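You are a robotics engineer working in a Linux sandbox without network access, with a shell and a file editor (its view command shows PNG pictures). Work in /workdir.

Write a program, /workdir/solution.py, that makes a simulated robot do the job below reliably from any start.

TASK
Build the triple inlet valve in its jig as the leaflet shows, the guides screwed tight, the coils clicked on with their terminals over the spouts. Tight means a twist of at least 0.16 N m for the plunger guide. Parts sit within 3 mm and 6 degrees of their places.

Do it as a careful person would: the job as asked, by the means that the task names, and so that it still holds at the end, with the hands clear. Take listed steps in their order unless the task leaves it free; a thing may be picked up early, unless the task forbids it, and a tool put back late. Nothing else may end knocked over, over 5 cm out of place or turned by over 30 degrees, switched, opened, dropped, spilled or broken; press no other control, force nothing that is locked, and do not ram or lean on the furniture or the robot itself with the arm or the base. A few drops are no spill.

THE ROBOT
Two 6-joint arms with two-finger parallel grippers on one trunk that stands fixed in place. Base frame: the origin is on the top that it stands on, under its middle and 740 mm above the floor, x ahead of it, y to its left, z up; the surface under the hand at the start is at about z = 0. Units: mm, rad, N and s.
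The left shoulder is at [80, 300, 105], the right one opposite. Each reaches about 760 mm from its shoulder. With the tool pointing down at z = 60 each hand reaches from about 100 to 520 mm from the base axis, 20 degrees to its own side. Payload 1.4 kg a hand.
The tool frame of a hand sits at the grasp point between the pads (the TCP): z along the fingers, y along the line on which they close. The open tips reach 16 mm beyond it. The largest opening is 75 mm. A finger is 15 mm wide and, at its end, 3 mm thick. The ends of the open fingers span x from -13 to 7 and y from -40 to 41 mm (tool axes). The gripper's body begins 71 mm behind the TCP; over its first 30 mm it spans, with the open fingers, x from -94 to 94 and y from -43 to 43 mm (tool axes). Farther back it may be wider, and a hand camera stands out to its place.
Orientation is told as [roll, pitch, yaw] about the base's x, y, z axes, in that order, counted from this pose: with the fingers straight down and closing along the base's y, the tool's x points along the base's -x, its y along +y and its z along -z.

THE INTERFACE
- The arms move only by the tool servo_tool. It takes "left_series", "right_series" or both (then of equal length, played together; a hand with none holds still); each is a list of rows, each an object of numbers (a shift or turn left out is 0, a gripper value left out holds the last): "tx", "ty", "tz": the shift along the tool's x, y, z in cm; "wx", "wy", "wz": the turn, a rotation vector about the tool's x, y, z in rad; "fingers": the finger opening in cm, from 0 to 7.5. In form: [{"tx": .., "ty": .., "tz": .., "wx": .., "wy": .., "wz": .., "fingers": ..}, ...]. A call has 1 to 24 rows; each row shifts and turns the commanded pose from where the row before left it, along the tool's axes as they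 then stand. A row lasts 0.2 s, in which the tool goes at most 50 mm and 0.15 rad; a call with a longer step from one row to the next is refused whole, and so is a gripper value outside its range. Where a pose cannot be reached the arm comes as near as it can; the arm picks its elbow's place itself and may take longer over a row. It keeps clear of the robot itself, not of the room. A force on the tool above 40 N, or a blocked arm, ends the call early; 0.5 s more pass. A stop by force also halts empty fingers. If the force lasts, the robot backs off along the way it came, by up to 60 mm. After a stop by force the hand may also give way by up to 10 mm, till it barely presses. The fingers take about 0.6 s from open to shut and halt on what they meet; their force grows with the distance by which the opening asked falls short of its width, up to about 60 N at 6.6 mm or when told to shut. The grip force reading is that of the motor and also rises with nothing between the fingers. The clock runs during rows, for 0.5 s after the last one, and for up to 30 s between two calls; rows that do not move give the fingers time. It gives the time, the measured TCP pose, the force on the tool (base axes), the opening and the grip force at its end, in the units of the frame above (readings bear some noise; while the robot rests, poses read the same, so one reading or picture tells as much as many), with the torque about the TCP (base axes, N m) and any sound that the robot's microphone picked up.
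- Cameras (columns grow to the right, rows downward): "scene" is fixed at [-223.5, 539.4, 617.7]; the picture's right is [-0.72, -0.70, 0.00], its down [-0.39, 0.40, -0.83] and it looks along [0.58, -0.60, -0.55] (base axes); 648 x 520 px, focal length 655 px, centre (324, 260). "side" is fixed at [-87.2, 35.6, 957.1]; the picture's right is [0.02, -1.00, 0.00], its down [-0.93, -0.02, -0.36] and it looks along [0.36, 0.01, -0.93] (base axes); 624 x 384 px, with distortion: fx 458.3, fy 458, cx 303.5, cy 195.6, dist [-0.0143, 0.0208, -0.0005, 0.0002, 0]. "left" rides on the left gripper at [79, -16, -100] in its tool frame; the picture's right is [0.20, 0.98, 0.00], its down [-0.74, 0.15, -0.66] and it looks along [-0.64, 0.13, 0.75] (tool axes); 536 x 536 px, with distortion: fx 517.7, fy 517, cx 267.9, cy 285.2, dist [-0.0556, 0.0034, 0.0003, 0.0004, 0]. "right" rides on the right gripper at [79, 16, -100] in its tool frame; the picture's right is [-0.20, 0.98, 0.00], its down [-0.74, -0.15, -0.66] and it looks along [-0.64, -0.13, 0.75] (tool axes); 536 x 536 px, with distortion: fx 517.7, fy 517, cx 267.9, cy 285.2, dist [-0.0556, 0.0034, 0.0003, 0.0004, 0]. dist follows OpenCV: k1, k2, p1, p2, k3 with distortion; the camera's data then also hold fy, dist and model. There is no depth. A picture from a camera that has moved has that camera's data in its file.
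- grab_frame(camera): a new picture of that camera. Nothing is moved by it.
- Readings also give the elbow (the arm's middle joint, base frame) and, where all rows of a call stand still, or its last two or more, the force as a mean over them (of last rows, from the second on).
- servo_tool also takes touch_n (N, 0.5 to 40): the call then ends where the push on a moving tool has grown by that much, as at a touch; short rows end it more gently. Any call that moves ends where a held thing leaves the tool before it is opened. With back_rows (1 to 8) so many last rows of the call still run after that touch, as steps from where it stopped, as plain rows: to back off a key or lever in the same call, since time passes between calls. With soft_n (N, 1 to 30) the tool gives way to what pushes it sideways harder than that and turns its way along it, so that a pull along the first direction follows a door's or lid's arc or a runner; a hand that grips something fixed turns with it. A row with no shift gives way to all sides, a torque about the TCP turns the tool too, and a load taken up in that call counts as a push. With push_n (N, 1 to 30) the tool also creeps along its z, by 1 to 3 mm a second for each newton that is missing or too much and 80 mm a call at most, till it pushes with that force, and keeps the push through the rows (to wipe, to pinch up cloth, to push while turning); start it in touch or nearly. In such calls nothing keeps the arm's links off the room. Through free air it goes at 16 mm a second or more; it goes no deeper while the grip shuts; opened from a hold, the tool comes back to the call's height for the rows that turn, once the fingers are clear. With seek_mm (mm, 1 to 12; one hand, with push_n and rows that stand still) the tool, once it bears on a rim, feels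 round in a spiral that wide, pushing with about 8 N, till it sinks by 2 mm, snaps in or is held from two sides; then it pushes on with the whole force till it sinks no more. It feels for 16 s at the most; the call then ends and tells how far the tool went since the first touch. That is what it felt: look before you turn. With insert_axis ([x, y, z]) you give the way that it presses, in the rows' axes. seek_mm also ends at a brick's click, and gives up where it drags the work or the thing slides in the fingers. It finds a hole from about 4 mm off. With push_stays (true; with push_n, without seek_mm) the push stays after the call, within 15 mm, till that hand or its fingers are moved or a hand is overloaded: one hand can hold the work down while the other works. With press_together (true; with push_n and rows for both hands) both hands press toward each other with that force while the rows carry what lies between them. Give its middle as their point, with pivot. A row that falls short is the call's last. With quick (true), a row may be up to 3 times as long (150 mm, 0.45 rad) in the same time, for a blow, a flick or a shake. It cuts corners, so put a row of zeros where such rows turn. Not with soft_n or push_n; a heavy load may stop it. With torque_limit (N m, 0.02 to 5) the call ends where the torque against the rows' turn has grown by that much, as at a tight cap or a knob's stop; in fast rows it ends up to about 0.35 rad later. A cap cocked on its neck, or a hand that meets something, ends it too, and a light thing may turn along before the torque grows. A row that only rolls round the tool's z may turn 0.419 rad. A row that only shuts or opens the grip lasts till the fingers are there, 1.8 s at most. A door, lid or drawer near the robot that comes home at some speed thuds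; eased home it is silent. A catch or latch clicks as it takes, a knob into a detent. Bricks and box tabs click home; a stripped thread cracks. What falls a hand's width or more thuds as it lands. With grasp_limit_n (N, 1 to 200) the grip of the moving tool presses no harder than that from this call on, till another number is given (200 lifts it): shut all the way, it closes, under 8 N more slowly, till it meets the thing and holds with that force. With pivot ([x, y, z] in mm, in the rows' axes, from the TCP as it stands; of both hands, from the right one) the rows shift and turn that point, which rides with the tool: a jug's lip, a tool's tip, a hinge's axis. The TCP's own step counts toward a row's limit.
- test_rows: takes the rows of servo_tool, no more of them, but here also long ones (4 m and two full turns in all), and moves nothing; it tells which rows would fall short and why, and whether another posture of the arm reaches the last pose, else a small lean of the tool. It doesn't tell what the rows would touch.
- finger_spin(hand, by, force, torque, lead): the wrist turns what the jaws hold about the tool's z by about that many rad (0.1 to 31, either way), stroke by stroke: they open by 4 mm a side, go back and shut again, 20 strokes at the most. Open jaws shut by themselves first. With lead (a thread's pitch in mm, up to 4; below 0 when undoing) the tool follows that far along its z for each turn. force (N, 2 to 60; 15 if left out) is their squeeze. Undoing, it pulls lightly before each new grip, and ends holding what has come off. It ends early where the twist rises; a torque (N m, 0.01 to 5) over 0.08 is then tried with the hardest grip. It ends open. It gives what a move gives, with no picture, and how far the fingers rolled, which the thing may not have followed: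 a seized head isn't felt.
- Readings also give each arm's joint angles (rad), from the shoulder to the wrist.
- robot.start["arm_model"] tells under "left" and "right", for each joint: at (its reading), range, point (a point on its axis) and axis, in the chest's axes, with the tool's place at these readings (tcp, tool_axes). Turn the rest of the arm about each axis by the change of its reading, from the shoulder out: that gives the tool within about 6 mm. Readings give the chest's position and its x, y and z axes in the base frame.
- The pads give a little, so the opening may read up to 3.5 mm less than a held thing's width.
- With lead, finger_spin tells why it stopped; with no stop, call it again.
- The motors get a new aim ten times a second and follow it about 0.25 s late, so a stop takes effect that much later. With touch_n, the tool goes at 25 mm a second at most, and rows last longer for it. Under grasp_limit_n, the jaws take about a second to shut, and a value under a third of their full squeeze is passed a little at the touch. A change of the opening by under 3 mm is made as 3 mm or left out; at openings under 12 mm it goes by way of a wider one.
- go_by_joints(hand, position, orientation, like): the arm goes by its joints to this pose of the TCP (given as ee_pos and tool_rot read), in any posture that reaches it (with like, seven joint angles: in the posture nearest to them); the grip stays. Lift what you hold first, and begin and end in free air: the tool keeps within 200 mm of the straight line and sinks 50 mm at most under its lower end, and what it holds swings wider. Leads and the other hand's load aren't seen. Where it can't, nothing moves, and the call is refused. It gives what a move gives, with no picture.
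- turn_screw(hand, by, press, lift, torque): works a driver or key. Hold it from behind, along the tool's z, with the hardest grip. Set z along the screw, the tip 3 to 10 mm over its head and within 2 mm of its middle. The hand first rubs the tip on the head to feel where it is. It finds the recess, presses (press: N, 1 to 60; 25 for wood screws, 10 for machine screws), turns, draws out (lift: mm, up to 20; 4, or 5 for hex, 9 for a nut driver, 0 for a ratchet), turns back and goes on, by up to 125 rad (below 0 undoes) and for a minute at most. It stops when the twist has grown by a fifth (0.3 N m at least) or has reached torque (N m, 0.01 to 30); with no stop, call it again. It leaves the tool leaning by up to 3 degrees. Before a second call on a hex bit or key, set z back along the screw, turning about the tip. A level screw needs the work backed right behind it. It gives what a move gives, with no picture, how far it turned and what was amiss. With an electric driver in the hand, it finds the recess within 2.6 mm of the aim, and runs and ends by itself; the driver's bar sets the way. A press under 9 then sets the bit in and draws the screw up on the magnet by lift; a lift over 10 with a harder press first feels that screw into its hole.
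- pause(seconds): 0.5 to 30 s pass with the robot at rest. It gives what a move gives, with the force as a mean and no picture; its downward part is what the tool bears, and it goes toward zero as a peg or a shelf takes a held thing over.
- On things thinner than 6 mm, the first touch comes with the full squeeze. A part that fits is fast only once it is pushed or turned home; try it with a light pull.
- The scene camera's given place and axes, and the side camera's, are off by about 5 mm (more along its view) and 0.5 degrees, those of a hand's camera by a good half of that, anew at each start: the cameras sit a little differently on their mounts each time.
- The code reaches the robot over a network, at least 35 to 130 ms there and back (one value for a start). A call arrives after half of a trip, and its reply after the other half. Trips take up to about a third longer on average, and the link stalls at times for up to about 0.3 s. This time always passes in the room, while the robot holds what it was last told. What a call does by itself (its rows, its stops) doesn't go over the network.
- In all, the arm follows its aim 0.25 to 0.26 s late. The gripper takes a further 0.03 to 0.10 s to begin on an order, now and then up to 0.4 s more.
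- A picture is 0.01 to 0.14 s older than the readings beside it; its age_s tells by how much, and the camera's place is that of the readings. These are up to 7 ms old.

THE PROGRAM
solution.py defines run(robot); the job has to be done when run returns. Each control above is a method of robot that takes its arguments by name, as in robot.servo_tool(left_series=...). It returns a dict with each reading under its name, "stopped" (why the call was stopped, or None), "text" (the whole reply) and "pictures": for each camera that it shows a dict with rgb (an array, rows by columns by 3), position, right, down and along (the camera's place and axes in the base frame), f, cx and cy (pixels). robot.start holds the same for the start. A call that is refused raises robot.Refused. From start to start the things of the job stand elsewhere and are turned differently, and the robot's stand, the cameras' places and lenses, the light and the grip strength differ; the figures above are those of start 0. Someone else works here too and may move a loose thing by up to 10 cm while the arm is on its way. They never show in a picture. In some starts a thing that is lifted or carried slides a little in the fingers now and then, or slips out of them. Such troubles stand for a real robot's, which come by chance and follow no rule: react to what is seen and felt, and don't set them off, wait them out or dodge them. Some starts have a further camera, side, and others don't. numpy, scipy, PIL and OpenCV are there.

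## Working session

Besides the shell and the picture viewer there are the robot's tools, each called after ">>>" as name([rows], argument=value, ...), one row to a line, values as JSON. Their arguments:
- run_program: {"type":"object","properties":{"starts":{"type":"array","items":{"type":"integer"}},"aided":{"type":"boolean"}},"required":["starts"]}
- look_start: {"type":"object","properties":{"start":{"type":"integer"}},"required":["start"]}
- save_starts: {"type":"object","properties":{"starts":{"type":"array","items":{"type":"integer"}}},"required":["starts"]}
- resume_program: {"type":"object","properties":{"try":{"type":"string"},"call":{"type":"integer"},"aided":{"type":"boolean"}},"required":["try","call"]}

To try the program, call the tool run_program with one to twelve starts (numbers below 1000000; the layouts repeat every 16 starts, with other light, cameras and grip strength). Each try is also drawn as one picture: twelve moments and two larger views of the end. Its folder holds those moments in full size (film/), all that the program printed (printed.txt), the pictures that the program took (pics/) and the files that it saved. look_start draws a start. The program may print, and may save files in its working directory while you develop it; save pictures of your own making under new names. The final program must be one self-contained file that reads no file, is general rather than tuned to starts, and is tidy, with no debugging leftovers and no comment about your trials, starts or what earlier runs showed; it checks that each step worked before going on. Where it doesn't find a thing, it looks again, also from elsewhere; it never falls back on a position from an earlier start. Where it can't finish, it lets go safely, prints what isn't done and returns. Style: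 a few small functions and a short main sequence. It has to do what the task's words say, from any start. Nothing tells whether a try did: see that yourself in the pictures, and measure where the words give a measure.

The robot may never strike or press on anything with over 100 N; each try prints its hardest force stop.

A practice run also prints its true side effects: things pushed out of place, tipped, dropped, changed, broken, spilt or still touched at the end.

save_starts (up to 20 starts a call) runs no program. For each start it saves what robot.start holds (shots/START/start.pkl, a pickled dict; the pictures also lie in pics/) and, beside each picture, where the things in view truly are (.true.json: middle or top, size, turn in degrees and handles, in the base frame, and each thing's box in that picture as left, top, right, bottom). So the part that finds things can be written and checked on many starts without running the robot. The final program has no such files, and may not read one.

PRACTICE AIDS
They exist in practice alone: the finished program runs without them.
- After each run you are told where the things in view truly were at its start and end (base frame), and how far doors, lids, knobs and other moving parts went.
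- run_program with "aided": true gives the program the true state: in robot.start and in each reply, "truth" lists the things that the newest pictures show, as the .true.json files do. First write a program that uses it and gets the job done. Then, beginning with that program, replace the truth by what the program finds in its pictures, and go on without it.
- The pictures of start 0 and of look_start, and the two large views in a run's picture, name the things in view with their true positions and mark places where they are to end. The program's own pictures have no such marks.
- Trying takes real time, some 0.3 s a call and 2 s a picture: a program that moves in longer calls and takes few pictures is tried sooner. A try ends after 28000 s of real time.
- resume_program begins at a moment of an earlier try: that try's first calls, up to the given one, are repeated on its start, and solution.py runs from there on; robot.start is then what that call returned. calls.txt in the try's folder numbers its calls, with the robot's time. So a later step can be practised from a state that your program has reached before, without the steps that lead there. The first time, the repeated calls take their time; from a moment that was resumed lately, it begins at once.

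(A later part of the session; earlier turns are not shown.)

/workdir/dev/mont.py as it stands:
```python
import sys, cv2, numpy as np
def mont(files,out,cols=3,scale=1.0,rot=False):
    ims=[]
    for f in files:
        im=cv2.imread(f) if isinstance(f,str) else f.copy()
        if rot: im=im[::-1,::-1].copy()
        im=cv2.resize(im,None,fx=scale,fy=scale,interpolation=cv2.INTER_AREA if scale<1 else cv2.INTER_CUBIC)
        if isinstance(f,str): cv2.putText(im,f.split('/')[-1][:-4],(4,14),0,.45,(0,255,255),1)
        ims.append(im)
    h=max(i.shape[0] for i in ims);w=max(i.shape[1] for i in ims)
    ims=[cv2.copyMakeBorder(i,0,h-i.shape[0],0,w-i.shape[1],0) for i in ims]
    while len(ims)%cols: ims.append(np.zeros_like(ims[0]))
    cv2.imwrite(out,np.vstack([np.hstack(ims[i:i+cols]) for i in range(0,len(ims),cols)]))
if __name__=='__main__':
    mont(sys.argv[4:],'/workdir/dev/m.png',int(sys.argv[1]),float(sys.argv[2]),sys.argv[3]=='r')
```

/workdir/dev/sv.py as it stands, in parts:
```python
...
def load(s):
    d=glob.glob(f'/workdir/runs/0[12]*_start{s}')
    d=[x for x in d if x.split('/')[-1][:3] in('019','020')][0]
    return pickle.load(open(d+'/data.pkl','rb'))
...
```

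```bash
cd /workdir && cat src/k_handle.py src/l_task.py src/m_main.py
```

```text
# ---------------------------------------------------------------- picking and placing

def opening_for(kind):
    return kind.width + 15


def rise_for(kind):
    """How far the hand has to rise from a grip for its fingers to clear the thing."""
    return kind.height - apply(kind.holds[0], 16 * Z)[2] + 20


def grip_costs(cell, thing, places, rise=0.0, without=(), kind=None):
    """Costs [place, arm, hold, spin] of holding the thing at these places."""
    kind = kind or thing.kind
    tools = np.array(places)[:, None, None] @ kind.spins @ kind.holds[:, None]
    return np.stack([pose_costs(cell, arm, tools, opening_for(kind), max(rise, rise_for(kind)), [thing, *without])
                     for arm in cell.arms], 1)


def reach_for(cell, arm, thing, hold):
    """Brings the open fingers down round a thing, to `hold` in the thing's frame."""
    kind = thing.kind
    arm.set_fingers(opening_for(kind))
    travel(cell, arm, arm.solve(shift(z=rise_for(kind)) @ thing.pose @ hold))
    for height in (rise_for(kind) - 14, 0):
        if not look(cell, arm, *neighbours(cell, thing), thing)[-1]:
            cell.lose(thing)
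            raise Trouble("the " + kind.name + " is not where it was")
        arm.glide(shift(z=height) @ thing.pose @ hold)


def neighbours(cell, thing):
    """The large things next to a thing, which help to measure it."""
    return [t for t in cell.all(JIG, RACK, BODY) if t is not thing and norm(t.middle - thing.middle) < t.kind.size + 10]


def grip(cell, arm, thing, hold, within=0.9):
    look(cell, arm, *neighbours(cell, thing), thing)
    arm.settle(thing.pose @ hold, within, within)
    arm.set_fingers(0, thing.kind.squeeze)
    if not thing.kind.width / 2 - 2 < arm.opening < thing.kind.width + 3:
        raise Trouble("the fingers did not close on the " + thing.kind.name)


def pick(cell, arm, thing, hold):
    kind = thing.kind
    reach_for(cell, arm, thing, hold)
    grip(cell, arm, thing, hold)
    arm.load, thing.holder = thing, arm
    held = step(as_step(inv(arm.tool) @ thing.pose @ hold) * (1, 0, 1, 0, 1, 0)) @ inv(hold)
    thing.put(held, adjoint(inv(held)) @ spread(0.8, 0.3, 0.8, 1, 1.5, 2) @ adjoint(inv(held)).T)
    arm.glide(shift(z=rise_for(kind)) @ arm.tool, 9)
    check_hold(cell, arm)


def check_hold(cell, arm, *others):
    """Measures the held thing, and the others, in one picture."""
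    seen = look(cell, arm, arm.load, *others)
    if seen[0] is False:
        raise Trouble("the " + arm.load.kind.name + " is no longer as it was gripped")
    return seen[1:]


def let_go(cell, arm, at, cov, rise, kind=None):
    thing = arm.load
    arm.set_fingers(thing.kind.width + 9)
    arm.load, thing.holder, thing.kind = None, None, kind or thing.kind
    thing.put(at, cov)
    arm.glide(shift(z=rise) @ arm.tool, 9)


def free_spots(cell, thing, count):
    """Some places on the table that lie well within reach and away from everything else."""
    spots = np.c_[cell.dice.uniform((110, -430), (430, 430), (600, 2)), np.full(600, 5.0)]
    reaches = np.array([norm(spots[:, :2] - arm.chain.base[:2]) for arm in cell.arms]).min(0)
    room = np.min([(apply(inv(t.world), spots) @ t.kind.planes[:, :3].T + t.kind.planes[:, 3]).max(1)
                   for t in cell.things if t is not thing] + [norm(spots) - 110], 0) - thing.kind.size
    good = np.argsort((50 - room).clip(0) + (abs(reaches - 300) - 90).clip(0), kind="stable")[:count]
    return [shift(*spot[:2]) for spot in spots[good[room[good] > 15]]]


def around(spots, count):
    return [spot @ turn(Z * yaw) for spot in spots for yaw in np.arange(count) * 2 * np.pi / count]


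def fetch(cell, thing, places, there):
    """Picks a thing up for one of the places, whose grip costs are `there`; returns arm, place and spin.

    Where no grip suits both ends, the thing is first moved to a spot from which one does."""
    kind = thing.kind
    for _ in range(4):
        here = grip_costs(cell, thing, [thing.pose])
        goals, ends, costs = places, there, here.min(-1) + there.min(-1)
        if costs.min() > there.min() + here.min() + 7 or np.isinf(costs.min()):
            spots = around(free_spots(cell, thing, 10), 1 if kind.is_round else 8)
            via = grip_costs(cell, thing, spots)
            onward = (via.min(-1) + there.min((0, -1))).min((1, 2), keepdims=True)
            relay = here.min(-1) + via.min(-1) + onward.clip(max=200) + 5
            if relay.min() < costs.min():
                goals, ends, costs = spots, via, relay
        if np.isinf(costs.min()):
            raise Trouble("the " + kind.name + " cannot be gripped where it is")
        place, side, hold = best(costs)
        arm, first = cell.arms[side], kind.spins[here[0, side, hold].argmin()]
        spin = kind.spins[ends[place, side, hold].argmin()] @ inv(first)
        pick(cell, arm, thing, first @ kind.holds[hold])
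        if goals is places:
            return arm, place, spin
        set_down(cell, arm, goals[place] @ spin)
    raise Trouble("the " + kind.name + " cannot be brought to its place")


def set_down(cell, arm, place, kind=None, rests=None):
    """Puts the held thing on the table; it may come to rest otherwise than it is let go."""
    thing, rise = arm.load, rise_for(kind or arm.load.kind)
    travel(cell, arm, arm.solve(shift(z=rise) @ place @ inv(thing.pose)))
    check_hold(cell, arm, *cell.all(JIG))
    arm.glide(shift(z=8) @ place @ inv(thing.pose))
    arm.glide(shift(z=-0.5) @ place @ inv(thing.pose), 4, free=False)
    let_go(cell, arm, place if rests is None else rests, spread(4, 4, 0.2, 0.2, 0.2, 4), rise, kind)


# ---------------------------------------------------------------- the steps of the job

def stand_up(cell, guide, seat):
    """Takes a lying guide by its nut with a leaning hand and sets it down so that it drops upright."""
    spots = free_spots(cell, guide, 8)
    onward = grip_costs(cell, guide, spots, kind=GUIDE).min(-1) + grip_costs(cell, guide, [seat], 55, cell.all(BODY), GUIDE).min(-1)
    stands, tilts = around(spots, 8), np.radians([14, 24])
    places = [stand @ shift(z=18.55 * np.sin(tilt) + 1) @ turn(Y * tilt) @ inv(LYING) for stand in stands for tilt in tilts]
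    extra = np.add.outer(np.repeat(onward.min((1, 2)), 8), 8 * tilts).reshape(-1, 1, 1, 1)
    arm, place, _ = fetch(cell, guide, places, grip_costs(cell, guide, places, 55) + extra)
    set_down(cell, arm, places[place], GUIDE, stands[place // len(tilts)])


SEATED = spread(0.8, 0.8, 0.15, 0.2, 0.2, 0.5)


def offset_from(thing, seat):
    """How far a thing is beside its seat, and above it."""
    x, y, z = apply(inv(seat), thing.world[:3, 3])
    return np.hypot(x, y), z


def insert(cell, arm, seat, entry, supports, aim=0.4):
    """Lines the held thing up over its seat and lowers it from the height `entry`, where it meets the rim.

    `seat` is a function, for the seat moves with every new picture of its supports."""
    thing = arm.load

    def above(height):
        return shift(z=height) @ seat() @ inv(thing.pose)

    travel(cell, arm, arm.solve(above(entry + 14)))
    for _ in range(4):
        check_hold(cell, arm, *supports)
        arm.glide(above(entry + 4))
        for _ in range(4):
            check_hold(cell, arm, *supports)
            beside, height = offset_from(thing, seat())
            if beside < 1.25 * aim and abs(height - entry - 2.5) < 1.5:
                break
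            arm.settle(above(entry + 2.5), aim, point=thing.pose[:3, 3])
        for height in (*np.arange(entry - 3, 0, -8), 0, -2.5, -5):
            arm.glide(above(height), 4, free=False)
            if not 1 < offset_from(thing, seat())[1] < height + 6.5:
                break
        check_hold(cell, arm, *supports)
        beside, height = offset_from(thing, seat())
        if beside < 2 and height < 2:
            return
        arm.glide(shift(z=entry + 8 - height) @ arm.tool, 6)
    raise Trouble("the " + thing.kind.name + " does not go into its place")


THREAD_START, THREAD_END, THREAD_PITCH = 32.2, 26.0, 2.0
TIGHT = 0.4  # N m as read: the 0.16 that is asked for, the wrist's friction and a reserve


def stroke_spins(cell, arm, guide):
    """The longest clockwise run of spins through which the upright hand can turn a guide."""
    tools = guide.pose @ GUIDE.spins @ GUIDE.holds[0]
    order = np.argsort(arm.solve(tools)[:, 5])
    able = pose_costs(cell, arm, tools[order], GUIDE.width + 9, without=[guide], margin=1.5) < 9
    return max((list(run) for ok, run in itertools.groupby(order, dict(zip(order, able)).get) if ok), key=len, default=[])


def swing(arm, guide, angles, lead=0.0, **options):
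    """Turns the upright hand about a guide's axis; with a lead it follows the thread and bears on it."""
    sink = np.array([shift(z=lead * ((angle - angles[0]) / (2 * np.pi) - 0.6)) for angle in angles])
    return arm.follow(arm.solve(guide.pose @ sink @ turns(Z, angles) @ GUIDE.holds[0]), free=not lead, **options)


def spin_of(arm, guide, angles):
    """The angle by which the hand stands turned about a guide, within a run of angles."""
    middle = np.mean(angles)
    return middle + yaw_of(turn(Z * -middle) @ inv(guide.pose) @ arm.tool @ inv(GUIDE.holds[0]))


def tighten(arm, guide, angles):
    """Turns on in small steps with the hardest grip; tells whether the twist was reached."""
    for angle in np.arange(spin_of(arm, guide, angles), angles[-1], -2.5 * DEG)[1:24]:
        swing(arm, guide, np.array([angle]), THREAD_PITCH, grasp_limit_n=200)
        if arm.reply[arm.hand + "_torque"][2] > TIGHT:
            return True
    return False


def screw_on(cell, guide, body):
    """Runs a guide down its thread, stroke by stroke, and tightens it."""
    runs = [stroke_spins(cell, arm, guide) for arm in cell.arms]
    side = int(len(runs[1]) > len(runs[0]))
    arm, spins = cell.arms[side], runs[side]
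    costs = grip_costs(cell, guide, [guide.pose])[0, side][:, spins]
    if len(spins) < 4 or np.isinf(costs.min()):
        raise Trouble("no room to turn the plunger guide")
    hold, first = best(costs + 0.05 * np.arange(len(spins)))
    angles = np.unwrap(np.array(spins) * 15 * DEG)
    reach_for(cell, arm, guide, turn(Z * angles[first]) @ GUIDE.holds[hold])
    for _ in range(10 + 120 // len(spins)):
        arm.set_fingers(GUIDE.width + 9)
        swing(arm, guide, np.linspace(spin_of(arm, guide, angles), angles[0], 16), pace=42)
        grip(cell, arm, guide, turn(Z * angles[0]) @ GUIDE.holds[0], 1.1)
        height = offset_from(guide, body.pose)[1]
        near_end = height + THREAD_PITCH * (angles[-1] - angles[0]) / (2 * np.pi) < THREAD_END + 1
        whole = swing(arm, guide, angles, THREAD_PITCH, pace=20 if near_end else 42, torque_limit=0.15)
        sunk = min(THREAD_PITCH * (angles[0] - spin_of(arm, guide, angles)) / (2 * np.pi), height - THREAD_END)
        guide.put(guide.pose @ shift(z=-sunk), spread(0.7, 0.7, 0.4, 0.2, 0.2, 0.5))
        if not whole and height - sunk < THREAD_END + 1.5 and tighten(arm, guide, angles):
            arm.set_fingers(GUIDE.width + 9)
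            arm.glide(shift(z=rise_for(GUIDE)) @ guide.pose @ turn(Z * spin_of(arm, guide, angles)) @ GUIDE.holds[hold], 9)
            return arm
    raise Trouble("the plunger guide does not become tight")




STIFFNESS = np.array([80, 80, 80, 20, 10, 10.0])  # N m / rad


def click(arm, coil):
    """Presses the held coil straight down, harder step by step, till it is heard to snap on."""
    for force in range(4, 37, 4):
        if not arm.snapped:
            points, axes = arm.chain.joints(arm.q)
            torques = np.cross(axes, coil.world[:3, 3] - points) @ Z * -force / 1000
            arm.send([arm.q + arm.led(0) + torques / STIFFNESS] * 3)
    if not arm.snapped:
        raise Trouble("the coil does not click on")


def take(cell, kind, seat):
    """The loose part of a kind that is easiest to grip, standing upright."""
    loose = [thing for thing in cell.things if thing.kind.upright is kind and not thing.done]
    thing = min(loose, key=lambda t: grip_costs(cell, t, [t.pose]).min() + cell.dice.uniform(0, 2))
    if thing.kind is not kind:
        stand_up(cell, thing, seat)
    return thing


def confirm(cell, arm, thing, seat, supports):
    """Checks that a thing that was let go sits in its seat, from elsewhere if need be."""
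    for tries_left in (2, 1, 0):
        if look(cell, arm, *supports, thing)[-1]:
            twist = 0 if thing.kind.is_round else yaw_of(inv(seat()) @ thing.pose)
            if offset_from(thing, seat())[0] < 2 and abs(twist) < 4 * DEG:
                thing.done = True
                return
        elif not tries_left:
            cell.lose(thing)
        if tries_left:
            arm = go_and_see(cell, thing.middle, (170, 210))
    raise Trouble("the " + thing.kind.name + " does not sit in its place")


def fit(cell, kind, seat, entry, supports):
    """Takes a loose part, puts it into its seat and checks it there."""
    thing = take(cell, kind, seat())
    arm, _, spin = fetch(cell, thing, [seat()], grip_costs(cell, thing, [seat()], entry + 14, supports))
    arm.snapped = False
    insert(cell, arm, lambda: seat() @ spin, entry, supports)
    if kind is COIL:
        click(arm, thing)
    let_go(cell, arm, seat() @ spin, SEATED, rise_for(kind))
    confirm(cell, arm, thing, seat, supports)


def stack(cell, y):
    """The jig, the body and what has been fitted to the body's cup at y."""
    body = cell.all(BODY)[0]
    return [*cell.all(JIG), body, *(t for t in cell.all(DIAPHRAGM, PLUNGER, GUIDE)
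                                    if t.done and offset_from(t, body.pose @ shift(0, y))[0] < 10)]


def fit_body(cell):
    jig = cell.all(JIG)[0]
    fit(cell, BODY, lambda: jig.pose @ shift(z=8), 12, [jig])


def fit_diaphragm(cell, y):
    below = stack(cell, y)
    fit(cell, DIAPHRAGM, lambda: below[1].pose @ shift(0, y, 26), 8, below)


def fit_plunger(cell, y):
    below = stack(cell, y)
    fit(cell, PLUNGER, lambda: pose(below[1].pose[:3, :3], apply(below[2].pose, 10 * Z)), 9.2, below)


def fit_guide(cell, y):
    below = stack(cell, y)
    fit(cell, GUIDE, lambda: below[1].pose @ shift(0, y, THREAD_START), 35 - 0, below)
    for enclosed in below[2:]:
        cell.things.remove(enclosed)


def screw_guide(cell, y):
    jig, body, guide = stack(cell, y)
    arm = screw_on(cell, guide, body)
    guide.put(body.pose @ shift(0, y, THREAD_END) @ turn(Z * yaw_of(inv(body.pose) @ guide.pose)), SEATED)
    confirm(cell, arm, guide, lambda: body.pose @ shift(0, y, THREAD_END), [jig, body])


def fit_coil(cell, y):
    below = stack(cell, y)
    fit(cell, COIL, lambda: pose(below[1].pose[:3, :3], apply(below[2].pose, 24.6 * Z)), 26, below)


CUPS = {"right": -PITCH, "middle": 0.0, "left": PITCH}
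STEPS = [("put the valve body in the jig", fit_body, ())] + [
    (words.format(cup), action, (y,))
    for stage in ([("put in the {} diaphragm", fit_diaphragm)], [("put in the {} plunger", fit_plunger)],
                  [("set on the {} guide", fit_guide), ("screw the {} guide tight", screw_guide)],
                  [("click on the {} coil", fit_coil)])
    for cup, y in CUPS.items() for words, action in stage]


def free_hands(cell):
    """Puts down what the hands hold, or notes it as lost, and lifts them clear."""
    for arm in cell.arms:
        thing = arm.load
        if thing and arm.opening > thing.kind.width / 2 - 2:
            rise(arm, 40)
            spots = around(free_spots(cell, thing, 8), 12)
            costs = pose_costs(cell, arm, spots @ inv(thing.pose), opening_for(thing.kind), 50, [thing], 0)
            set_down(cell, arm, spots[np.argmin(costs)])
        elif thing:
            cell.lose(thing)
            arm.load = None
        if arm.tool[2, 3] < 130:
            arm.set_fingers(min(75, arm.opening + 9))
            rise(arm, 50)
        arm.set_fingers(75)


def rise(arm, height):
    """Lifts the hand straight up, as far as the arm allows."""
    path = arm.solve(np.array([shift(z=z) @ arm.tool for z in np.arange(5, height + 1, 5)]))
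    path = list(itertools.takewhile(lambda q: arm.chain.leeway(q) > 0, path))
    if path:
        arm.follow(path, 8)


def persist(cell, action, arguments):
    """Does a step; after a mishap it frees the hands, finds the parts again and starts the step anew."""
    for tries_left in range(5, -1, -1):
        try:
            find_parts(cell)
            return action(cell, *arguments)
        except Trouble:
            free_hands(cell)
            if not tries_left:
                raise


def run(robot):
    cell, steps = Cell(robot), list(STEPS)
    try:
        survey(cell)
        while steps:
            persist(cell, *steps[0][1:])
            steps.pop(0)
        for arm in cell.arms:
            travel(cell, arm, parked(arm))
    except (Trouble, robot.Refused) as trouble:
        print(f"Stopped, as {trouble}. Not done:", "; ".join(words for words, *_ in steps))
```

```bash
cd /workdir && cat dev/x_log.py dev/x_full.py dev/ed.py dev/st.py dev/ov.py; ls runs | tail -20; nproc; free -g
```

```text
import pickle,time,os,traceback
np.set_printoptions(suppress=True,precision=2,linewidth=200)
_f=open('log.txt','w'); _t0=time.time(); _S=dict(n=0,pic=0,truth=None,clock=0,depth=0); os.makedirs('o',exist_ok=True)
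def note(*a): print(f"[{_S['n']:4d} {time.time()-_t0:5.0f}s]"+' '*_S['depth'],*a,file=_f,flush=True)
def six(v): return '('+' '.join(f'{x:.1f}' for x in np.r_[v[:3],np.degrees(v[3:])])+')'
class Spy:
    def __init__(s,r): s.r=r; s.start=r.start; s.Refused=r.Refused
    def __getattr__(s,k):
        def f(**a):
            r=getattr(s.r,k)(**a); _S['n']+=1
            if r.get('truth'): _S['truth']=r['truth']
            if k=='grab_frame': _S['raw']=r['pictures'][a['camera']]
            else:
                extra=[l for l in r['text'].split('\n') if not l.startswith(('left_','right_','chest','clock','truth')) and l.strip() and 'joints allow' not in l]
                if r.get('stopped') or extra: note('   >>',k,{x:y for x,y in a.items() if 'series' not in x},r.get('stopped'),' | '.join(extra)[:330])
            return r
        return f
_measure=measure
def measure(cell,arm,view,thing,*a,**k):
    thing.fit=None; ok=_measure(cell,arm,view,thing,*a,**k)
    if not hasattr(view,'im'):
        view.im=cv2.resize(np.uint8(255*(view.rgb[:,:,::-1]/255).clip(0,1)**.7),None,fx=1.5,fy=1.5,interpolation=cv2.INTER_CUBIC); view.n=_S['n']; view.keep=[]
    if thing.fit:
        fit,score,ch,doubt,m,scr=thing.fit
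        note(f"  see {thing.kind.name[:9]}{'*' if thing.holder else ''} {'ok' if ok else 'NO'} s={score:.2f} {'WIDE' if doubt else ''}",six(ch))
        for p in view.outline(thing.parts,fit,scr,gap=4)[1]: cv2.circle(view.im,tuple(np.int32((p*1.5+.25)*16)),13,(255,0,255) if ok else (0,0,255),-1,cv2.LINE_AA,4)
        view.keep.append((thing.kind.name,thing.kind is LYING_GUIDE,bool(thing.holder),fit,score,ok))
        cv2.imwrite(f'o/{view.n:04d}.jpg',view.im[::-1,::-1],[1,88])
        pickle.dump(dict(pic={**_S['raw'],'rgb':cv2.imencode('.jpg',_S['raw']['rgb'],[1,95])[1]},fits=view.keep,mount=arm.mount,opening=arm.opening,hand=arm.hand,tool=arm.tool),open(f'o/{view.n:04d}.pkl','wb'))
    else: note('  see',thing.kind.name,'out of view')
    return ok
_settle=Arm.settle
def _s(self,goal,*a,**k):
    n=_S['n']; e=lambda:six(np.r_[apply(self.tool,k.get('point',(0,0,16)))-apply(goal,k.get('point',(0,0,16))),as_step(self.tool@inv(goal))[3:]]); e0=e()
    r=_settle(self,goal,*a,**k); note('  settle',e0,'->',e(),_S['n']-n); return r
Arm.settle=_s
_glide=Arm.glide
def _g(self,goal,*a,**k):
    r=_glide(self,goal,*a,**k); note('  glide',goal[:3,3].round(0),'err',six(np.r_[self.tool[:3,3]-goal[:3,3],as_step(self.tool@inv(goal))[3:]]),'F',self.reply[self.hand+'_force']); return r
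Arm.glide=_g
_sf=Arm.set_fingers
def _sf2(self,o,*a,**k):
    p=self.tool[:3,3]; r=_sf(self,o,*a,**k); note('  fingers',o,'->',self.opening,self.reply[self.hand+'_grip_force'],'crept',self.tool[:3,3]-p); return r
Arm.set_fingers=_sf2
def _d(x):
    if isinstance(x,Thing): return f'{x.kind.name}@{x.middle.round(0)}'
    if isinstance(x,Arm): return x.hand
    if isinstance(x,(str,int,float)): return str(x)[:12]
    if isinstance(x,np.ndarray) and x.shape==(6,): return str(x)
    return ''
def traced(name):
    f=globals()[name]
    def g(*a,**k):
        note(name,*filter(None,map(_d,a))); _S['depth']+=1
        try: return f(*a,**k)
        except Trouble as e: note('!! TROUBLE in',name,':',e); raise
        finally: _S['depth']-=1
    globals()[name]=g
def truth_things(cell):
    T={}
    for t in cell.robot.start['truth']: T[(t['name'],*t['centre'])]=t
    pl=np.array([t['centre'] for t in T.values() if t['name']=='plunger']); c=pl.mean(0)
    cell.add(JIG,shift(c[0]-10,c[1]+165),np.eye(6)*1e-10); cell.add(RACK,shift(c[0],c[1]),spread(5,5,.1,.1,.1,2))
    for t in T.values():
        P=shift(*t['centre'][:2])@turn(Z*(t['yaw']+90)*DEG); n=t['name']
        if n=='leaflet': cell.add(LEAFLET,P,ON_TABLE)
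        elif n=='plunger': cell.add(PLUNGER,P@shift(z=5),spread(5,5,.3,1,1,1))
        elif n=='plunger guide': cell.add(LYING_GUIDE,P@turn(Z*-90*DEG)@shift(-17.5),ON_TABLE)
        elif n=='coil': cell.add(COIL,P@shift(7),ON_TABLE)
        elif n=='diaphragm': cell.add(DIAPHRAGM,P,ON_TABLE)
        else: cell.add(BODY,P@shift(1),ON_TABLE)
def say_truth(cell,*names):
    for cam in ('side',): cell.robot.grab_frame(camera=cam)
    j=cell.all(JIG)[0].pose[:3,3]
    note('TRUTH',[(t['name'],t['centre'],t['yaw'],t['tilt']) for t in _S['truth'] if t['name'] in names and abs(t['centre'][0]-j[0])<40 and abs(t['centre'][1]-j[1])<90])
import io,base64,zlib
_names={id(v):k for k,v in list(globals().items()) if isinstance(v,(Kind,type)) and (isinstance(v,Kind) or k in('Cell','Arm','Thing','Belief','Chain'))}
class _P(pickle.Pickler):
    def persistent_id(s,o): return 'robot' if isinstance(o,Spy) else _names.get(id(o))
def checkpoint(cell,tag):
    for t in cell.belief.owners: t.fit=t.fits=None
    for a in cell.arms: a.reply={k:v for k,v in a.reply.items() if k!='pictures'}
    _P(open(f'state_{_S["n"]}.pkl','wb')).dump(cell); note('CHECKPOINT',tag)
def restore(robot,text,n):
    spy=Spy(robot); _S['n']=n
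    class U(pickle.Unpickler):
        def persistent_load(s,k): return spy if k=='robot' else globals()[k]
    return U(io.BytesIO(zlib.decompress(base64.b64decode(text)))).load()
for n in 'survey calibrate find_parts search_at'.split(): traced(n)
_id=identify
def identify(cell,arm,view,kind,place):
    n=len(cell.belief.owners); t0=time.time(); r=_id(cell,arm,view,kind,place); t=cell.belief.owners[n]; cam=arm.tool@arm.mount
    note('identify',kind.name,place.round(),r,f'{time.time()-t0:.1f}s',sorted({f'{s:.2f}@{kind.rests.index(k)}:{np.degrees(yaw_of(a)):.0f}' for s,k,a in t.fits})[::-1]); return r
def report(cell):
    T={}
    for t in cell.robot.start['truth']: T[(t['name'],*t['centre'])]=t
    for th in cell.things:
        c=[t for t in T.values() if t['name']==th.kind.name]
        if not c: note('REPORT',th.kind.name,th.middle.round(),round(np.degrees(yaw_of(th.pose)),1)); continue
        t=min(c,key=lambda t:norm(th.middle-t['centre'])); note('REPORT',th.kind.name,th.middle.round(),(th.middle-t['centre']).round(),'' if th.kind.is_round else round((np.degrees(yaw_of(th.pose))-t['yaw']-(0 if th.kind is LYING_GUIDE else 90)+180)%360-180))

for n in 'reach_for grip pick let_go set_down fetch stand_up insert screw_on tighten click take confirm free_hands'.split(): traced(n)
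_off=offset_from
def offset_from(thing,seat):
    r=_off(thing,seat)
    if sys._getframe(1).f_code.co_name in('insert','confirm','screw_on'): note('   offset',(thing.world-seat)[:3,3],f'yaw {np.degrees(yaw_of(inv(seat)@thing.world)):.1f}')
    return r
import sys
_swing=swing
def swing(arm,guide,angles,*a,**k):
    r=_swing(arm,guide,angles,*a,**k); note('   swing',np.degrees(angles[[0,-1]]).round(),r,'tq',arm.reply[arm.hand+'_torque'],'F',arm.reply[arm.hand+'_force'],arm.opening); return r
_persist=persist
def persist(cell,action,arguments):
    note('STEP',action.__name__,arguments); _S['cell']=cell; checkpoint(cell,action.__name__); r=_persist(cell,action,arguments); return r
_run=run
def run(robot):
  global Cell,survey,STEPS
  try:
    if RESUME:
        cell=restore(robot,*RESUME); Cell=lambda r:cell; survey=lambda c:None; STEPS=STEPS[getattr(cell,'stepno',0):]; _run(cell.robot)
    else: _run(Spy(robot))
  except Exception: note(traceback.format_exc()); print('CRASH')
  note('END')
_p2=persist
def persist(cell,action,arguments):
    cell.stepno=getattr(cell,'stepno',0); r=_p2(cell,action,arguments); cell.stepno+=1; return r
_follow=Arm.follow
def _fo(self,path,*a,**k):
    q=self.q; r=_follow(self,path,*a,**k)
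    if not r and 'out of reach' in self.reply['text']: note('FOLLOW failed',q,'->',np.array(path),'at',self.q,self.reply[self.hand+'_joint angles'])
    return r
Arm.follow=_fo
def sub(p,a,b,n=1):
    p='/workdir/src/'+[f for f in __import__('os').listdir('/workdir/src') if f.startswith(p)][0] if '/' not in p else p
    s=open(p).read(); assert a in s,(p,a); open(p,'w').write(s.replace(a,b,n))
def between(p,a,b,new):
    p='/workdir/src/'+[f for f in __import__('os').listdir('/workdir/src') if f.startswith(p)][0] if '/' not in p else p
    s=open(p).read(); i=s.index(a); j=s.index(b,i) if b else len(s); open(p,'w').write(s[:i]+new+s[j:])
exec(open('/workdir/dev/lib.py').read())
def state(run,n):
    class U(pickle.Unpickler):
        def persistent_load(s,k): return None if k=='robot' else globals()[k]
    return U(open(glob.glob(f'/workdir/runs/{run}*')[0]+f'/state_{n}.pkl','rb')).load()
import sys,cv2,numpy as np,glob
sys.path.insert(0,'/workdir/dev'); from mont import mont
d=glob.glob(f'/workdir/runs/{sys.argv[1]}*')[0]; crop=int(sys.argv[2]); ims=[]
for n in sys.argv[3:]:
    im=cv2.imread(f'{d}/o/{int(n):04d}.jpg')
    if crop: im=im[400-crop//2:400+crop//2,402-crop//2:402+crop//2]
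    im=cv2.resize(im,(480,480),interpolation=cv2.INTER_AREA); cv2.putText(im,n,(4,16),0,.6,(0,255,255),2); ims.append(im)
mont(ims,'/workdir/dev/m.png',min(4,len(ims)) if len(ims)!=6 else 3)
019_start23
020_start24
020_start25
020_start26
020_start27
020_start28
020_start29
020_start30
020_start31
021_start0
021_start10
021_start12
021_start3
021_start6
021_start8
022_start10
022_start9
023_start10
024_start10
024_start9
2
               total        used        free      shared  buff/cache   available
Mem:               3           0           3           0           0           3
Swap:              0           0           0
```

View /workdir/start0/pics/000_scene.png

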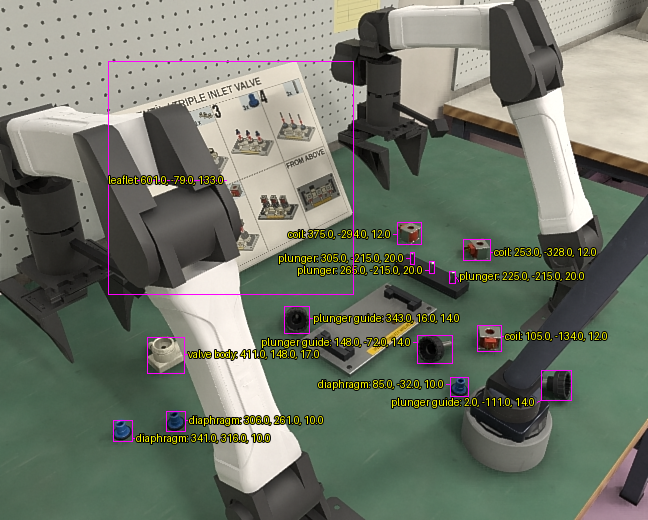

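```bash
cd /workdir && cat dev/sheet.py dev/lib.py dev/mont.py | head -60; ls runs | head -30; ls runs/024_start9 | head -40
```

```text
import pickle, json, cv2, numpy as np
S=[pickle.load(open(f'shots/{i}/start.pkl','rb')) for i in range(16)]
for cam in ['side','scene']:
    for h in range(2):
        ims=[S[i]['pictures'][cam]['rgb'][:,:,::-1] for i in range(h*8,h*8+8)]
        W,H=(640,400) if cam=='side' else (640,500)
        ims=[cv2.resize(im,(W,H)) for im in ims]
        ims.append(np.zeros_like(ims[0]))
        cv2.imwrite(f'dev/{cam}{h}.png',np.vstack([np.hstack(ims[r*3:r*3+3]) for r in range(3)]))
for i in range(16):
    T={}
    for cam in ['side','scene','left','right']:
        for t in json.load(open(f'shots/{i}/pics/000_{cam}.true.json'))['things']:
            T[(t['name'],tuple(t['centre']))]=t
    print('start',i, {c:(p['position'].tolist(),p['rgb'].shape[:2],p['f']) for c,p in S[i]['pictures'].items() if c in('scene','side')})
    by={}
    for k,t in sorted(T.items()):
        by.setdefault(t['name'],[]).append((*[int(v) for v in t['centre']],int(t['yaw']),t['tilt']))
    for k,v in by.items(): print('   ',k,v)
import pickle,glob,sys,json,time
for _f in sorted(glob.glob('/workdir/src/[a-z]_*.py')): exec(compile(open(_f).read(),_f,'exec'))
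sys.path.insert(0,'/workdir/dev')
from mont import mont
np.set_printoptions(suppress=True,precision=2,linewidth=170)
def draw(view,parts,T,screens=(),zoom=2,crop=True,size=530,label=''):
    P,px,n,J=view.outline(parts,T,screens,gap=3)
    im=np.uint8(255*(view.rgb[:,:,::-1]/255).clip(0,1)**.7)
    if crop and len(px):
        lo,hi=px.min(0)-15,px.max(0)+15; c=(lo+hi)/2; w=max(hi-lo)
    else: c=np.array(im.shape[1::-1])/2; w=max(im.shape)
    s=size/w; M=np.array([[-s,0,size/2+s*c[0]],[0,-s,size/2+s*c[1]]])
    im=cv2.warpAffine(im,M,(size,size),flags=cv2.INTER_CUBIC)
    for p in px@M[:,:2].T+M[:,2]: cv2.circle(im,tuple(np.int32(p*16)),14,(255,0,255),-1,cv2.LINE_AA,4)
    cv2.putText(im,label,(4,16),0,.55,(0,255,255),1)
    return im
def tool(r,h): return pose(Rotation.from_euler('xyz',r[h+'_tool_rot']).as_matrix(),r[h+'_ee_pos'])@DOWN
def bundle(build,params,items,free,rounds=(3,2,1.5,1,1,1,1),sig=2.0):
    """items: dict(view,T,prior,cov,screens)"""
    p0=dict(params)
    for width in rounds:
        parts=build(params); alts=[build({**params,k:params[k]+1e-4}) for k in free]
        n=len(free); H=np.eye(n)/sig**2; g=np.array([(p0[k]-params[k]) for k in free])/sig**2; keep=[]; sc=[]
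        for it in items:
            v,T=it['view'],it['T']; eye=inv(T)[:3,3]; gap=4*np.linalg.norm(eye)/v.K[0,0]
            P,W,sh=visible_edges(parts,eye,gap,placed(inv(T),it.get('screens',())))
            sh=sh[v.shows(v.project(apply(T,P[sh])))]
            px,nr,J=v.linearise(P[sh],W[sh],T)
            S=[]
            for a in alts:
                Q=np.vstack([apply(at,E[0]) for s,at in a for E in s.edges(apply(inv(at),eye),gap)])
                d=np.sum((Q[sh]-P[sh])*J[:,:3],1)/1e-4 if Q.shape==P.shape else np.zeros(len(sh))
                S.append(np.where(abs(d)<50,d,0))
            S=np.array(S).T
            o,s=v.edge_peaks(px,nr,int(3*width+2)); t,w=match(o,s,np.zeros(len(px)),width)
            it['score']=np.mean((s*np.exp(-.5*o**2)).max(1)); sc.append(it['score'])
            w=w/(2*width)**2; known=np.linalg.inv(it['cov']); off=as_step(inv(it['prior'])@T)
            A=(J.T*w)@J+known; B=(J.T*w)@S; a=(J.T*w)@t-known@off; Ai=np.linalg.inv(A)
            H+=(S.T*w)@S-B.T@Ai@B; g+=(S.T*w)@t-B.T@Ai@a; keep.append((Ai,B,a))
        d=np.linalg.solve(H,g)
        for k,x in zip(free,d): params[k]+=x
002_start1
003_start0
004_start0
005_start4
005_start5
005_start9
006_start0
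006_start5
007_start5
008_start9
009_start9
010_start9
011_start9
012_start9
013_start9
014_start9
015_start9
016_start9
017_start9
018_start9
019_start16
019_start17
019_start18
019_start19
019_start20
019_start21
019_start22
019_start23
020_start24
020_start25
calls.txt
film
film.png
log.txt
o
pics
printed.txt
solution.py
state_106.pkl
state_131.pkl
state_167.pkl
state_192.pkl
state_220.pkl
state_249.pkl
state_274.pkl
state_359.pkl
state_414.pkl
state_46.pkl
state_465.pkl
state_533.pkl
state_589.pkl
state_644.pkl
state_681.pkl
state_723.pkl
```

```bash
cd /workdir && python3 -c "
import cv2,glob
print(glob.glob('runs/002_start1/pics/*.png')[:20]); print(glob.glob('runs/003_start0/pics/*.png')[:20])
import pickle,numpy as np
ims=[]
for i in range(16):
    S=pickle.load(open(f'shots/{i}/start.pkl','rb'))
    ims.append(cv2.resize(S['pictures']['scene']['rgb'][:,:,::-1],(400,320)))
cv2.imwrite('dev/m.png',np.vstack([np.hstack(ims[r*4:r*4+4]) for r in range(4)]))
"
```

```text
['runs/002_start1/pics/000_scene.png', 'runs/002_start1/pics/000_left.png', 'runs/002_start1/pics/000_right.png', 'runs/002_start1/pics/000_side.png']
['runs/003_start0/pics/004_right.png', 'runs/003_start0/pics/000_scene.png', 'runs/003_start0/pics/015_right.png', 'runs/003_start0/pics/000_left.png', 'runs/003_start0/pics/022_right.png', 'runs/003_start0/pics/011_right.png', 'runs/003_start0/pics/029_right.png', 'runs/003_start0/pics/000_right.png', 'runs/003_start0/pics/024_right.png', 'runs/003_start0/pics/002_right.png', 'runs/003_start0/pics/031_right.png', 'runs/003_start0/pics/009_right.png', 'runs/003_start0/pics/026_right.png', 'runs/003_start0/pics/006_right.png', 'runs/003_start0/pics/013_right.png', 'runs/003_start0/pics/020_right.png', 'runs/003_start0/pics/000_side.png', 'runs/003_start0/pics/017_right.png']
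```

View /workdir/dev/m.png

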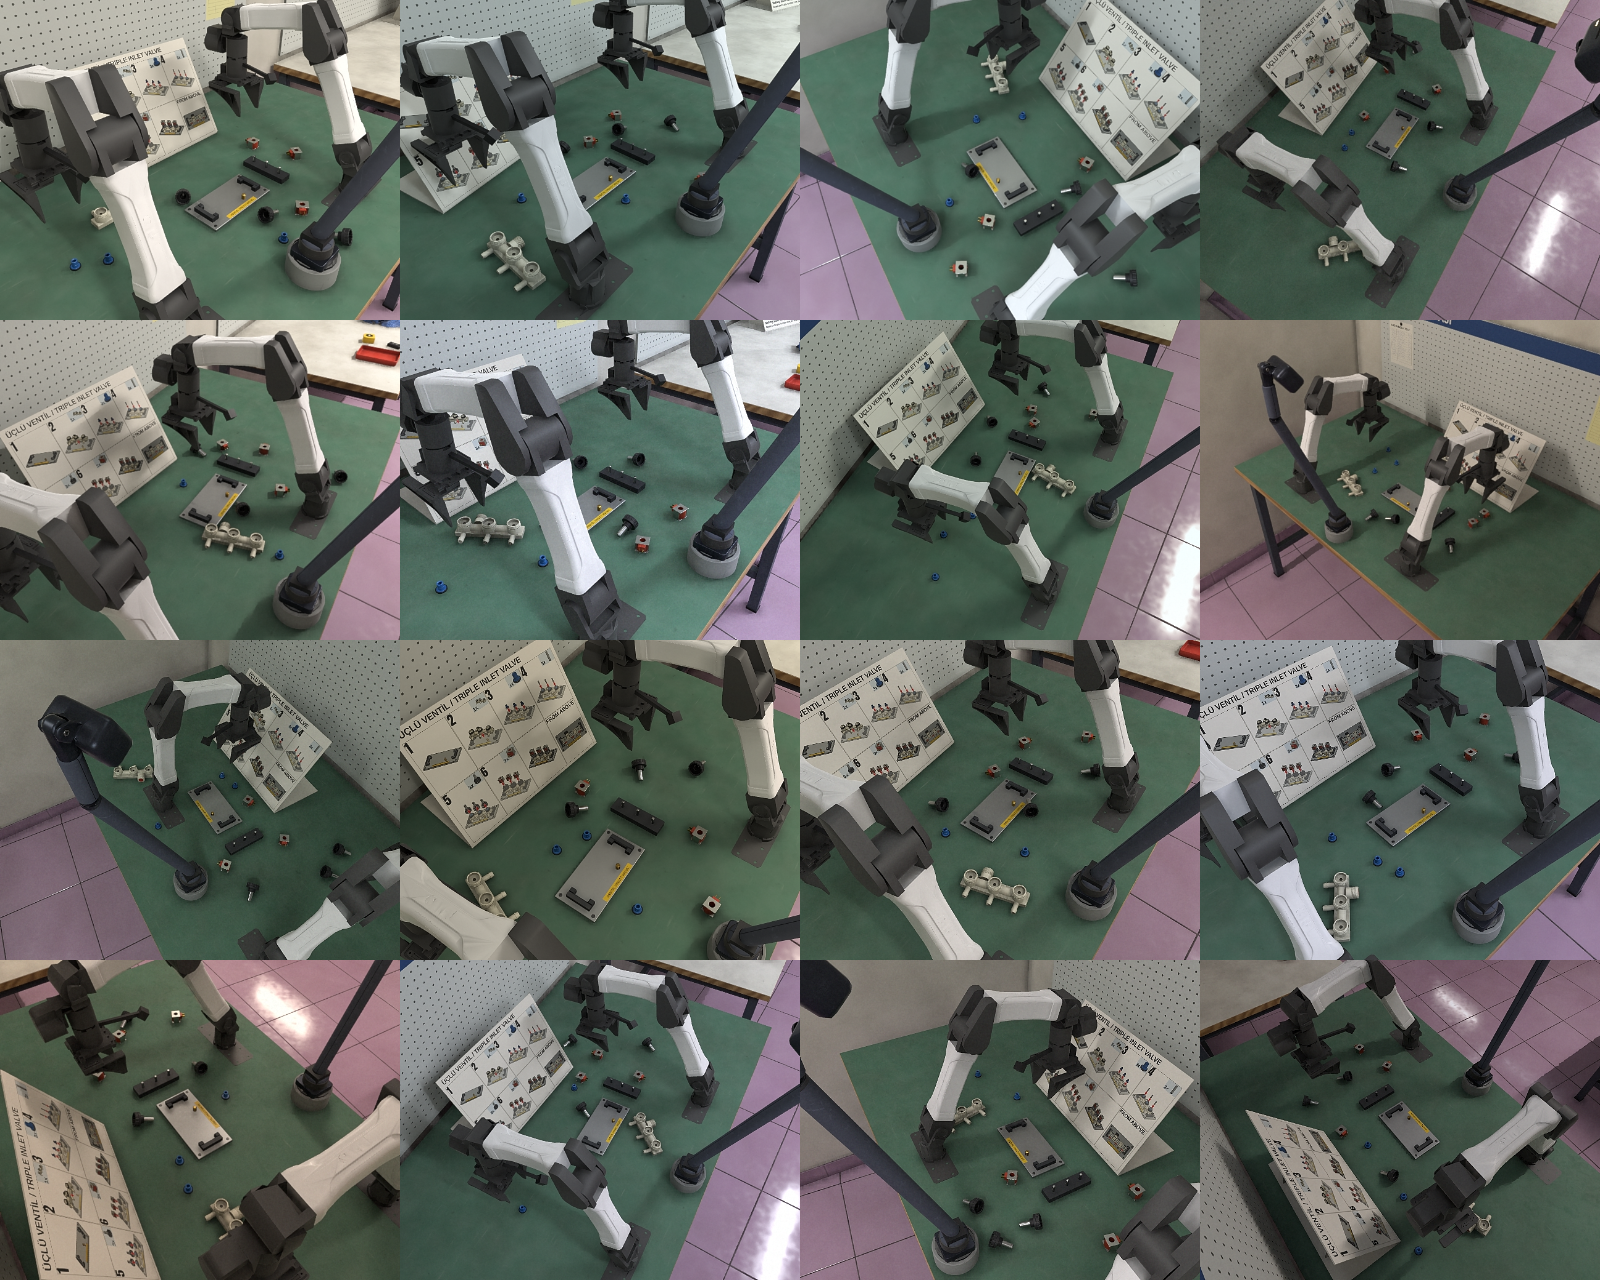

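```bash
cd /workdir && grep -E "STEP|END" runs/024_start9/log.txt | head -30; sed -n '/STEP screw_guide (0.0/,/STEP fit_guide/p' runs/024_start9/log.txt | cut -c1-170 | head -90; tail -3 runs/024_start9/calls.txt | cut -c1-200
```

```text
[  46    62s] STEP fit_body ()
[ 106   136s] STEP fit_diaphragm (-55.0,)
[ 131   165s] STEP fit_diaphragm (0.0,)
[ 167   202s] STEP fit_diaphragm (55.0,)
[ 192   231s] STEP fit_plunger (-55.0,)
[ 220   257s] STEP fit_plunger (0.0,)
[ 249   290s] STEP fit_plunger (55.0,)
[ 274   316s] STEP fit_guide (-55.0,)
[ 359   420s] STEP screw_guide (-55.0,)
[ 414   565s] STEP fit_guide (0.0,)
[ 465   635s] STEP screw_guide (0.0,)
[ 533   824s] STEP fit_guide (55.0,)
[ 589   905s] STEP screw_guide (55.0,)
[ 644  1068s] STEP fit_coil (-55.0,)
[ 681  1129s] STEP fit_coil (0.0,)
[ 723  1196s] STEP fit_coil (55.0,)
[ 801  1268s] END
[ 465   635s] STEP screw_guide (0.0,)
[ 465   635s] CHECKPOINT screw_guide
[ 465   635s] find_parts
[ 465   635s] screw_on plunger guide@[308.  -2.  66.] valve body@[306.  -2.  25.]
[ 465   635s]  reach_for left plunger guide@[308.  -2.  66.]
[ 466   636s]     fingers 35.5 -> 35.0 0.0 crept [-1.26 -1.49 -2.99]
[ 470   642s]     see jig ok s=0.83  (-0.1 -0.1 0.1 0.0 0.0 -0.0)
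[ 470   642s]     see valve bod ok s=0.70  (-0.1 -0.0 0.0 -0.0 0.0 -0.0)
[ 470   642s]     see plunger g ok s=0.62  (-0.1 -0.2 -0.2 0.1 -0.1 -0.0)
[ 471   643s]     glide [307.  -1. 114.] err (0.4 0.1 -4.2 0.4 0.1 0.0) F [3.0, -2.3, 2.2]
[ 472   644s]     see jig ok s=0.81  (0.2 0.1 0.3 -0.0 -0.0 0.0)
[ 472   644s]     see valve bod ok s=0.70  (-0.0 0.1 -0.0 -0.0 0.0 0.0)
[ 472   644s]     see plunger g ok s=0.59  (-0.1 -0.1 -0.4 0.1 -0.0 0.0)
[ 473   646s]     glide [307.  -1.  74.] err (0.3 -0.2 -0.5 0.3 0.1 0.0) F [-0.8, -0.5, 0.8]
[ 474   646s]    fingers 29.5 -> 29.2 0.0 crept [ 0.01 -0.05  0.22]
[ 475   650s]     swing [195. 285.] True tq [0.08, 0.04, -0.04] F [3.9, -3.1, 1.7] 29.2
[ 475   650s]  grip left plunger guide@[308.  -2.  66.] 1.1
[ 476   651s]     see jig ok s=0.89  (0.1 0.7 0.3 0.0 -0.0 -0.1)
[ 476   651s]     see valve bod ok s=0.65  (0.6 -0.2 0.2 -0.0 -0.0 0.3)
[ 476   651s]     see plunger g ok s=0.59  (-0.4 -0.2 -0.0 0.1 -0.1 0.0)
[ 477   653s]     settle (0.5 -3.1 -1.8 -0.3 0.0 -0.5) -> (0.8 0.6 -1.0 0.6 -0.3 0.3) 1
[ 478   654s]     fingers 0 -> 19.8 33.2 crept [ 0.32 -0.29 -0.2 ]
[ 478   654s]     offset [-0.17 -0.09 32.16] yaw 134.7
[ 480   669s]     swing [285.  60.] True tq [0.12, 0.04, 0.1] F [1.0, -4.5, 2.1] 19.0
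[ 481   670s]    fingers 29.5 -> 29.9 0.2 crept [-0.58 -0.36 -0.06]
[ 483   677s]     swing [ 61. 285.] True tq [-0.02, 0.04, -0.02] F [2.5, -1.0, -0.1] 29.9
[ 483   677s]  grip left plunger guide@[308.  -2.  65.] 1.1
[ 484   678s]     see jig ok s=0.89  (-1.4 -0.7 0.3 0.1 0.0 -0.3)
[ 484   678s]     see valve bod ok s=0.63  (-0.1 0.8 0.6 -0.0 -0.0 -0.1)
[ 484   678s]     see plunger g ok s=0.61  (1.0 -0.7 -0.1 0.0 0.0 0.0)
[ 487   680s]     settle (0.1 -3.7 -1.8 -0.4 0.1 -0.5) -> (0.9 0.6 0.5 0.5 -0.0 -0.1) 3
[ 488   682s]     fingers 0 -> 19.0 30.1 crept [0.32 0.17 0.01]
[ 488   682s]     offset [-0.32  0.05 31.  ] yaw 134.8
[ 490   704s]     swing [285.  60.] True tq [-0.02, 0.06, 0.11] F [1.1, -3.2, 2.0] 19.0
[ 491   706s]    fingers 29.5 -> 29.9 0.0 crept [-0.03 -0.07 -0.07]
[ 493   713s]     swing [ 61. 285.] True tq [0.02, 0.03, -0.04] F [2.5, -2.4, 0.5] 29.9
[ 493   713s]  grip left plunger guide@[308.  -1.  64.] 1.1
[ 494   714s]     see jig ok s=0.90  (-1.3 -0.9 0.5 0.0 -0.0 -0.3)
[ 494   714s]     see valve bod ok s=0.64  (0.3 -0.1 0.5 -0.0 -0.0 0.0)
[ 494   714s]     see plunger g ok s=0.60  (-0.3 -0.4 -0.2 0.0 0.0 0.0)
[ 496   715s]     settle (-1.0 0.1 -1.6 0.1 0.3 -0.3) -> (0.8 0.3 0.6 -0.1 0.1 -0.3) 2
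[ 497   717s]     fingers 0 -> 19.0 32.9 crept [ 0.85 -0.62  1.73]
[ 497   717s]     offset [-0.25 -0.08 29.72] yaw 134.7
[ 499   736s]     swing [285.  60.] True tq [0.06, 0.07, 0.1] F [2.7, -4.6, 3.0] 18.8
[ 500   737s]    fingers 29.5 -> 29.8 0.0 crept [ 0.13 -0.28  0.74]
[ 502   743s]     swing [ 61. 285.] True tq [0.04, 0.04, -0.01] F [2.1, -3.6, -0.5] 29.8
[ 502   743s]  grip left plunger guide@[309.  -1.  62.] 1.1
[ 503   744s]     see jig ok s=0.90  (-1.3 -1.1 0.2 -0.1 0.1 -0.2)
[ 503   744s]     see valve bod ok s=0.65  (-0.2 -0.7 0.2 -0.0 -0.0 -0.1)
[ 503   744s]     see plunger g ok s=0.57  (-0.3 0.2 -0.3 0.0 -0.0 0.0)
[ 506   746s]     settle (-0.2 -0.6 -1.2 0.3 0.1 -0.7) -> (0.9 0.6 1.1 0.4 0.0 0.1) 3
[ 507   748s]     fingers 0 -> 18.7 33.6 crept [ 1.13 -0.94  2.96]
[ 507   748s]     offset [-0.12 -0.03 28.39] yaw 134.8
[ 509   763s]     swing [285.  60.] True tq [0.17, 0.09, 0.08] F [2.0, -2.7, 2.9] 18.6
[ 510   764s]    fingers 29.5 -> 29.6 0.1 crept [0.02 0.19 0.09]
[ 512   769s]     swing [ 61. 285.] True tq [0.03, -0.01, -0.02] F [3.2, -1.5, 0.7] 29.6
[ 512   769s]  grip left plunger guide@[309.  -1.  61.] 1.1
[ 513   770s]     see jig ok s=0.90  (-1.0 -0.3 0.0 -0.0 0.1 -0.2)
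[ 513   770s]     see valve bod ok s=0.65  (-0.6 -0.3 0.2 -0.0 -0.0 -0.2)
[ 513   770s]     see plunger g ok s=0.62  (0.3 0.6 0.1 0.1 0.0 -0.0)
[ 514   771s]     settle (1.2 -1.8 0.0 0.2 -0.0 -0.4) -> (0.3 -0.5 -0.2 0.5 0.3 0.1) 1
[ 515   773s]     fingers 0 -> 19.0 33.8 crept [ 1.19 -0.06  2.83]
[ 515   773s]     offset [-0.19 -0.02 27.11] yaw 135.0
[ 518   796s]     swing [285.  60.] True tq [0.07, 0.03, 0.09] F [0.9, -2.6, 1.3] 19.9
[ 519   797s]    fingers 29.5 -> 29.9 0.0 crept [ 0.02 -0.03  0.1 ]
[ 521   802s]     swing [ 61. 285.] True tq [0.08, -0.01, -0.04] F [3.4, -2.4, 0.6] 29.9
[ 521   802s]  grip left plunger guide@[308.  -1.  60.] 1.1
[ 522   803s]     see jig ok s=0.89  (-0.5 -0.8 0.2 -0.1 -0.0 -0.2)
[ 522   803s]     see valve bod ok s=0.67  (-0.1 0.3 0.3 -0.0 0.0 -0.3)
[ 522   803s]     see plunger g ok s=0.60  (0.2 -0.2 0.1 0.0 0.1 -0.0)
[ 525   805s]     settle (2.0 0.9 -0.0 0.3 0.1 -0.4) -> (-0.2 -0.0 0.5 0.3 0.6 -0.1) 3
[ 526   806s]     fingers 0 -> 19.8 33.8 crept [ 0.33 -0.38  0.98]
[ 526   806s]     offset [-0.17 -0.08 26.03] yaw 135.2
[ 528   817s]     >> servo_tool {'torque_limit': 0.15} stopped in row 7 (left hand): the torque grew by the amount asked; the commanded pose is now the measured one stopp
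[ 528   817s]     swing [285.  60.] False tq [-0.09, -0.02, 0.04] F [-0.2, 1.5, -0.1] 19.1
[ 528   817s]  tighten left plunger guide@[308.  -1.  60.]
[ 529   818s]      swing [175. 175.] True tq [-0.1, 0.06, 0.23] F [0.6, 1.0, 1.6] 19.0
[ 530   820s]      swing [173. 173.] True tq [-0.08, 0.04, 0.64] F [2.1, 0.1, 4.6] 19.0
[ 531   822s]    fingers 29.5 -> 29.9 0.1 crept [ 0.32 -0.77  0.31]
[ 532   823s]    glide [307.   0. 122.] err (-2.8 0.8 -0.9 0.0 0.5 -0.1) F [3.1, -2.6, 0.4]
[ 532   823s] confirm left plunger guide@[308.  -1.  60.]
[ 533   824s]    see jig ok s=0.74  (-0.7 -0.6 0.2 -0.0 0.0 -0.2)
[ 533   824s]    see valve bod ok s=0.69  (-0.1 -0.5 0.1 -0.0 -0.0 0.0)
[ 533   824s]    see plunger g ok s=0.64  (-0.4 0.5 0.1 0.0 -0.1 0.0)
[ 533   824s]     offset [ 0.05 -0.17 -0.03] yaw 135.2
[ 533   824s] STEP fit_guide (55.0,)
799 1553.3 s servo_tool
800 1556.7 s servo_tool
801 1558.3 s servo_tool
```

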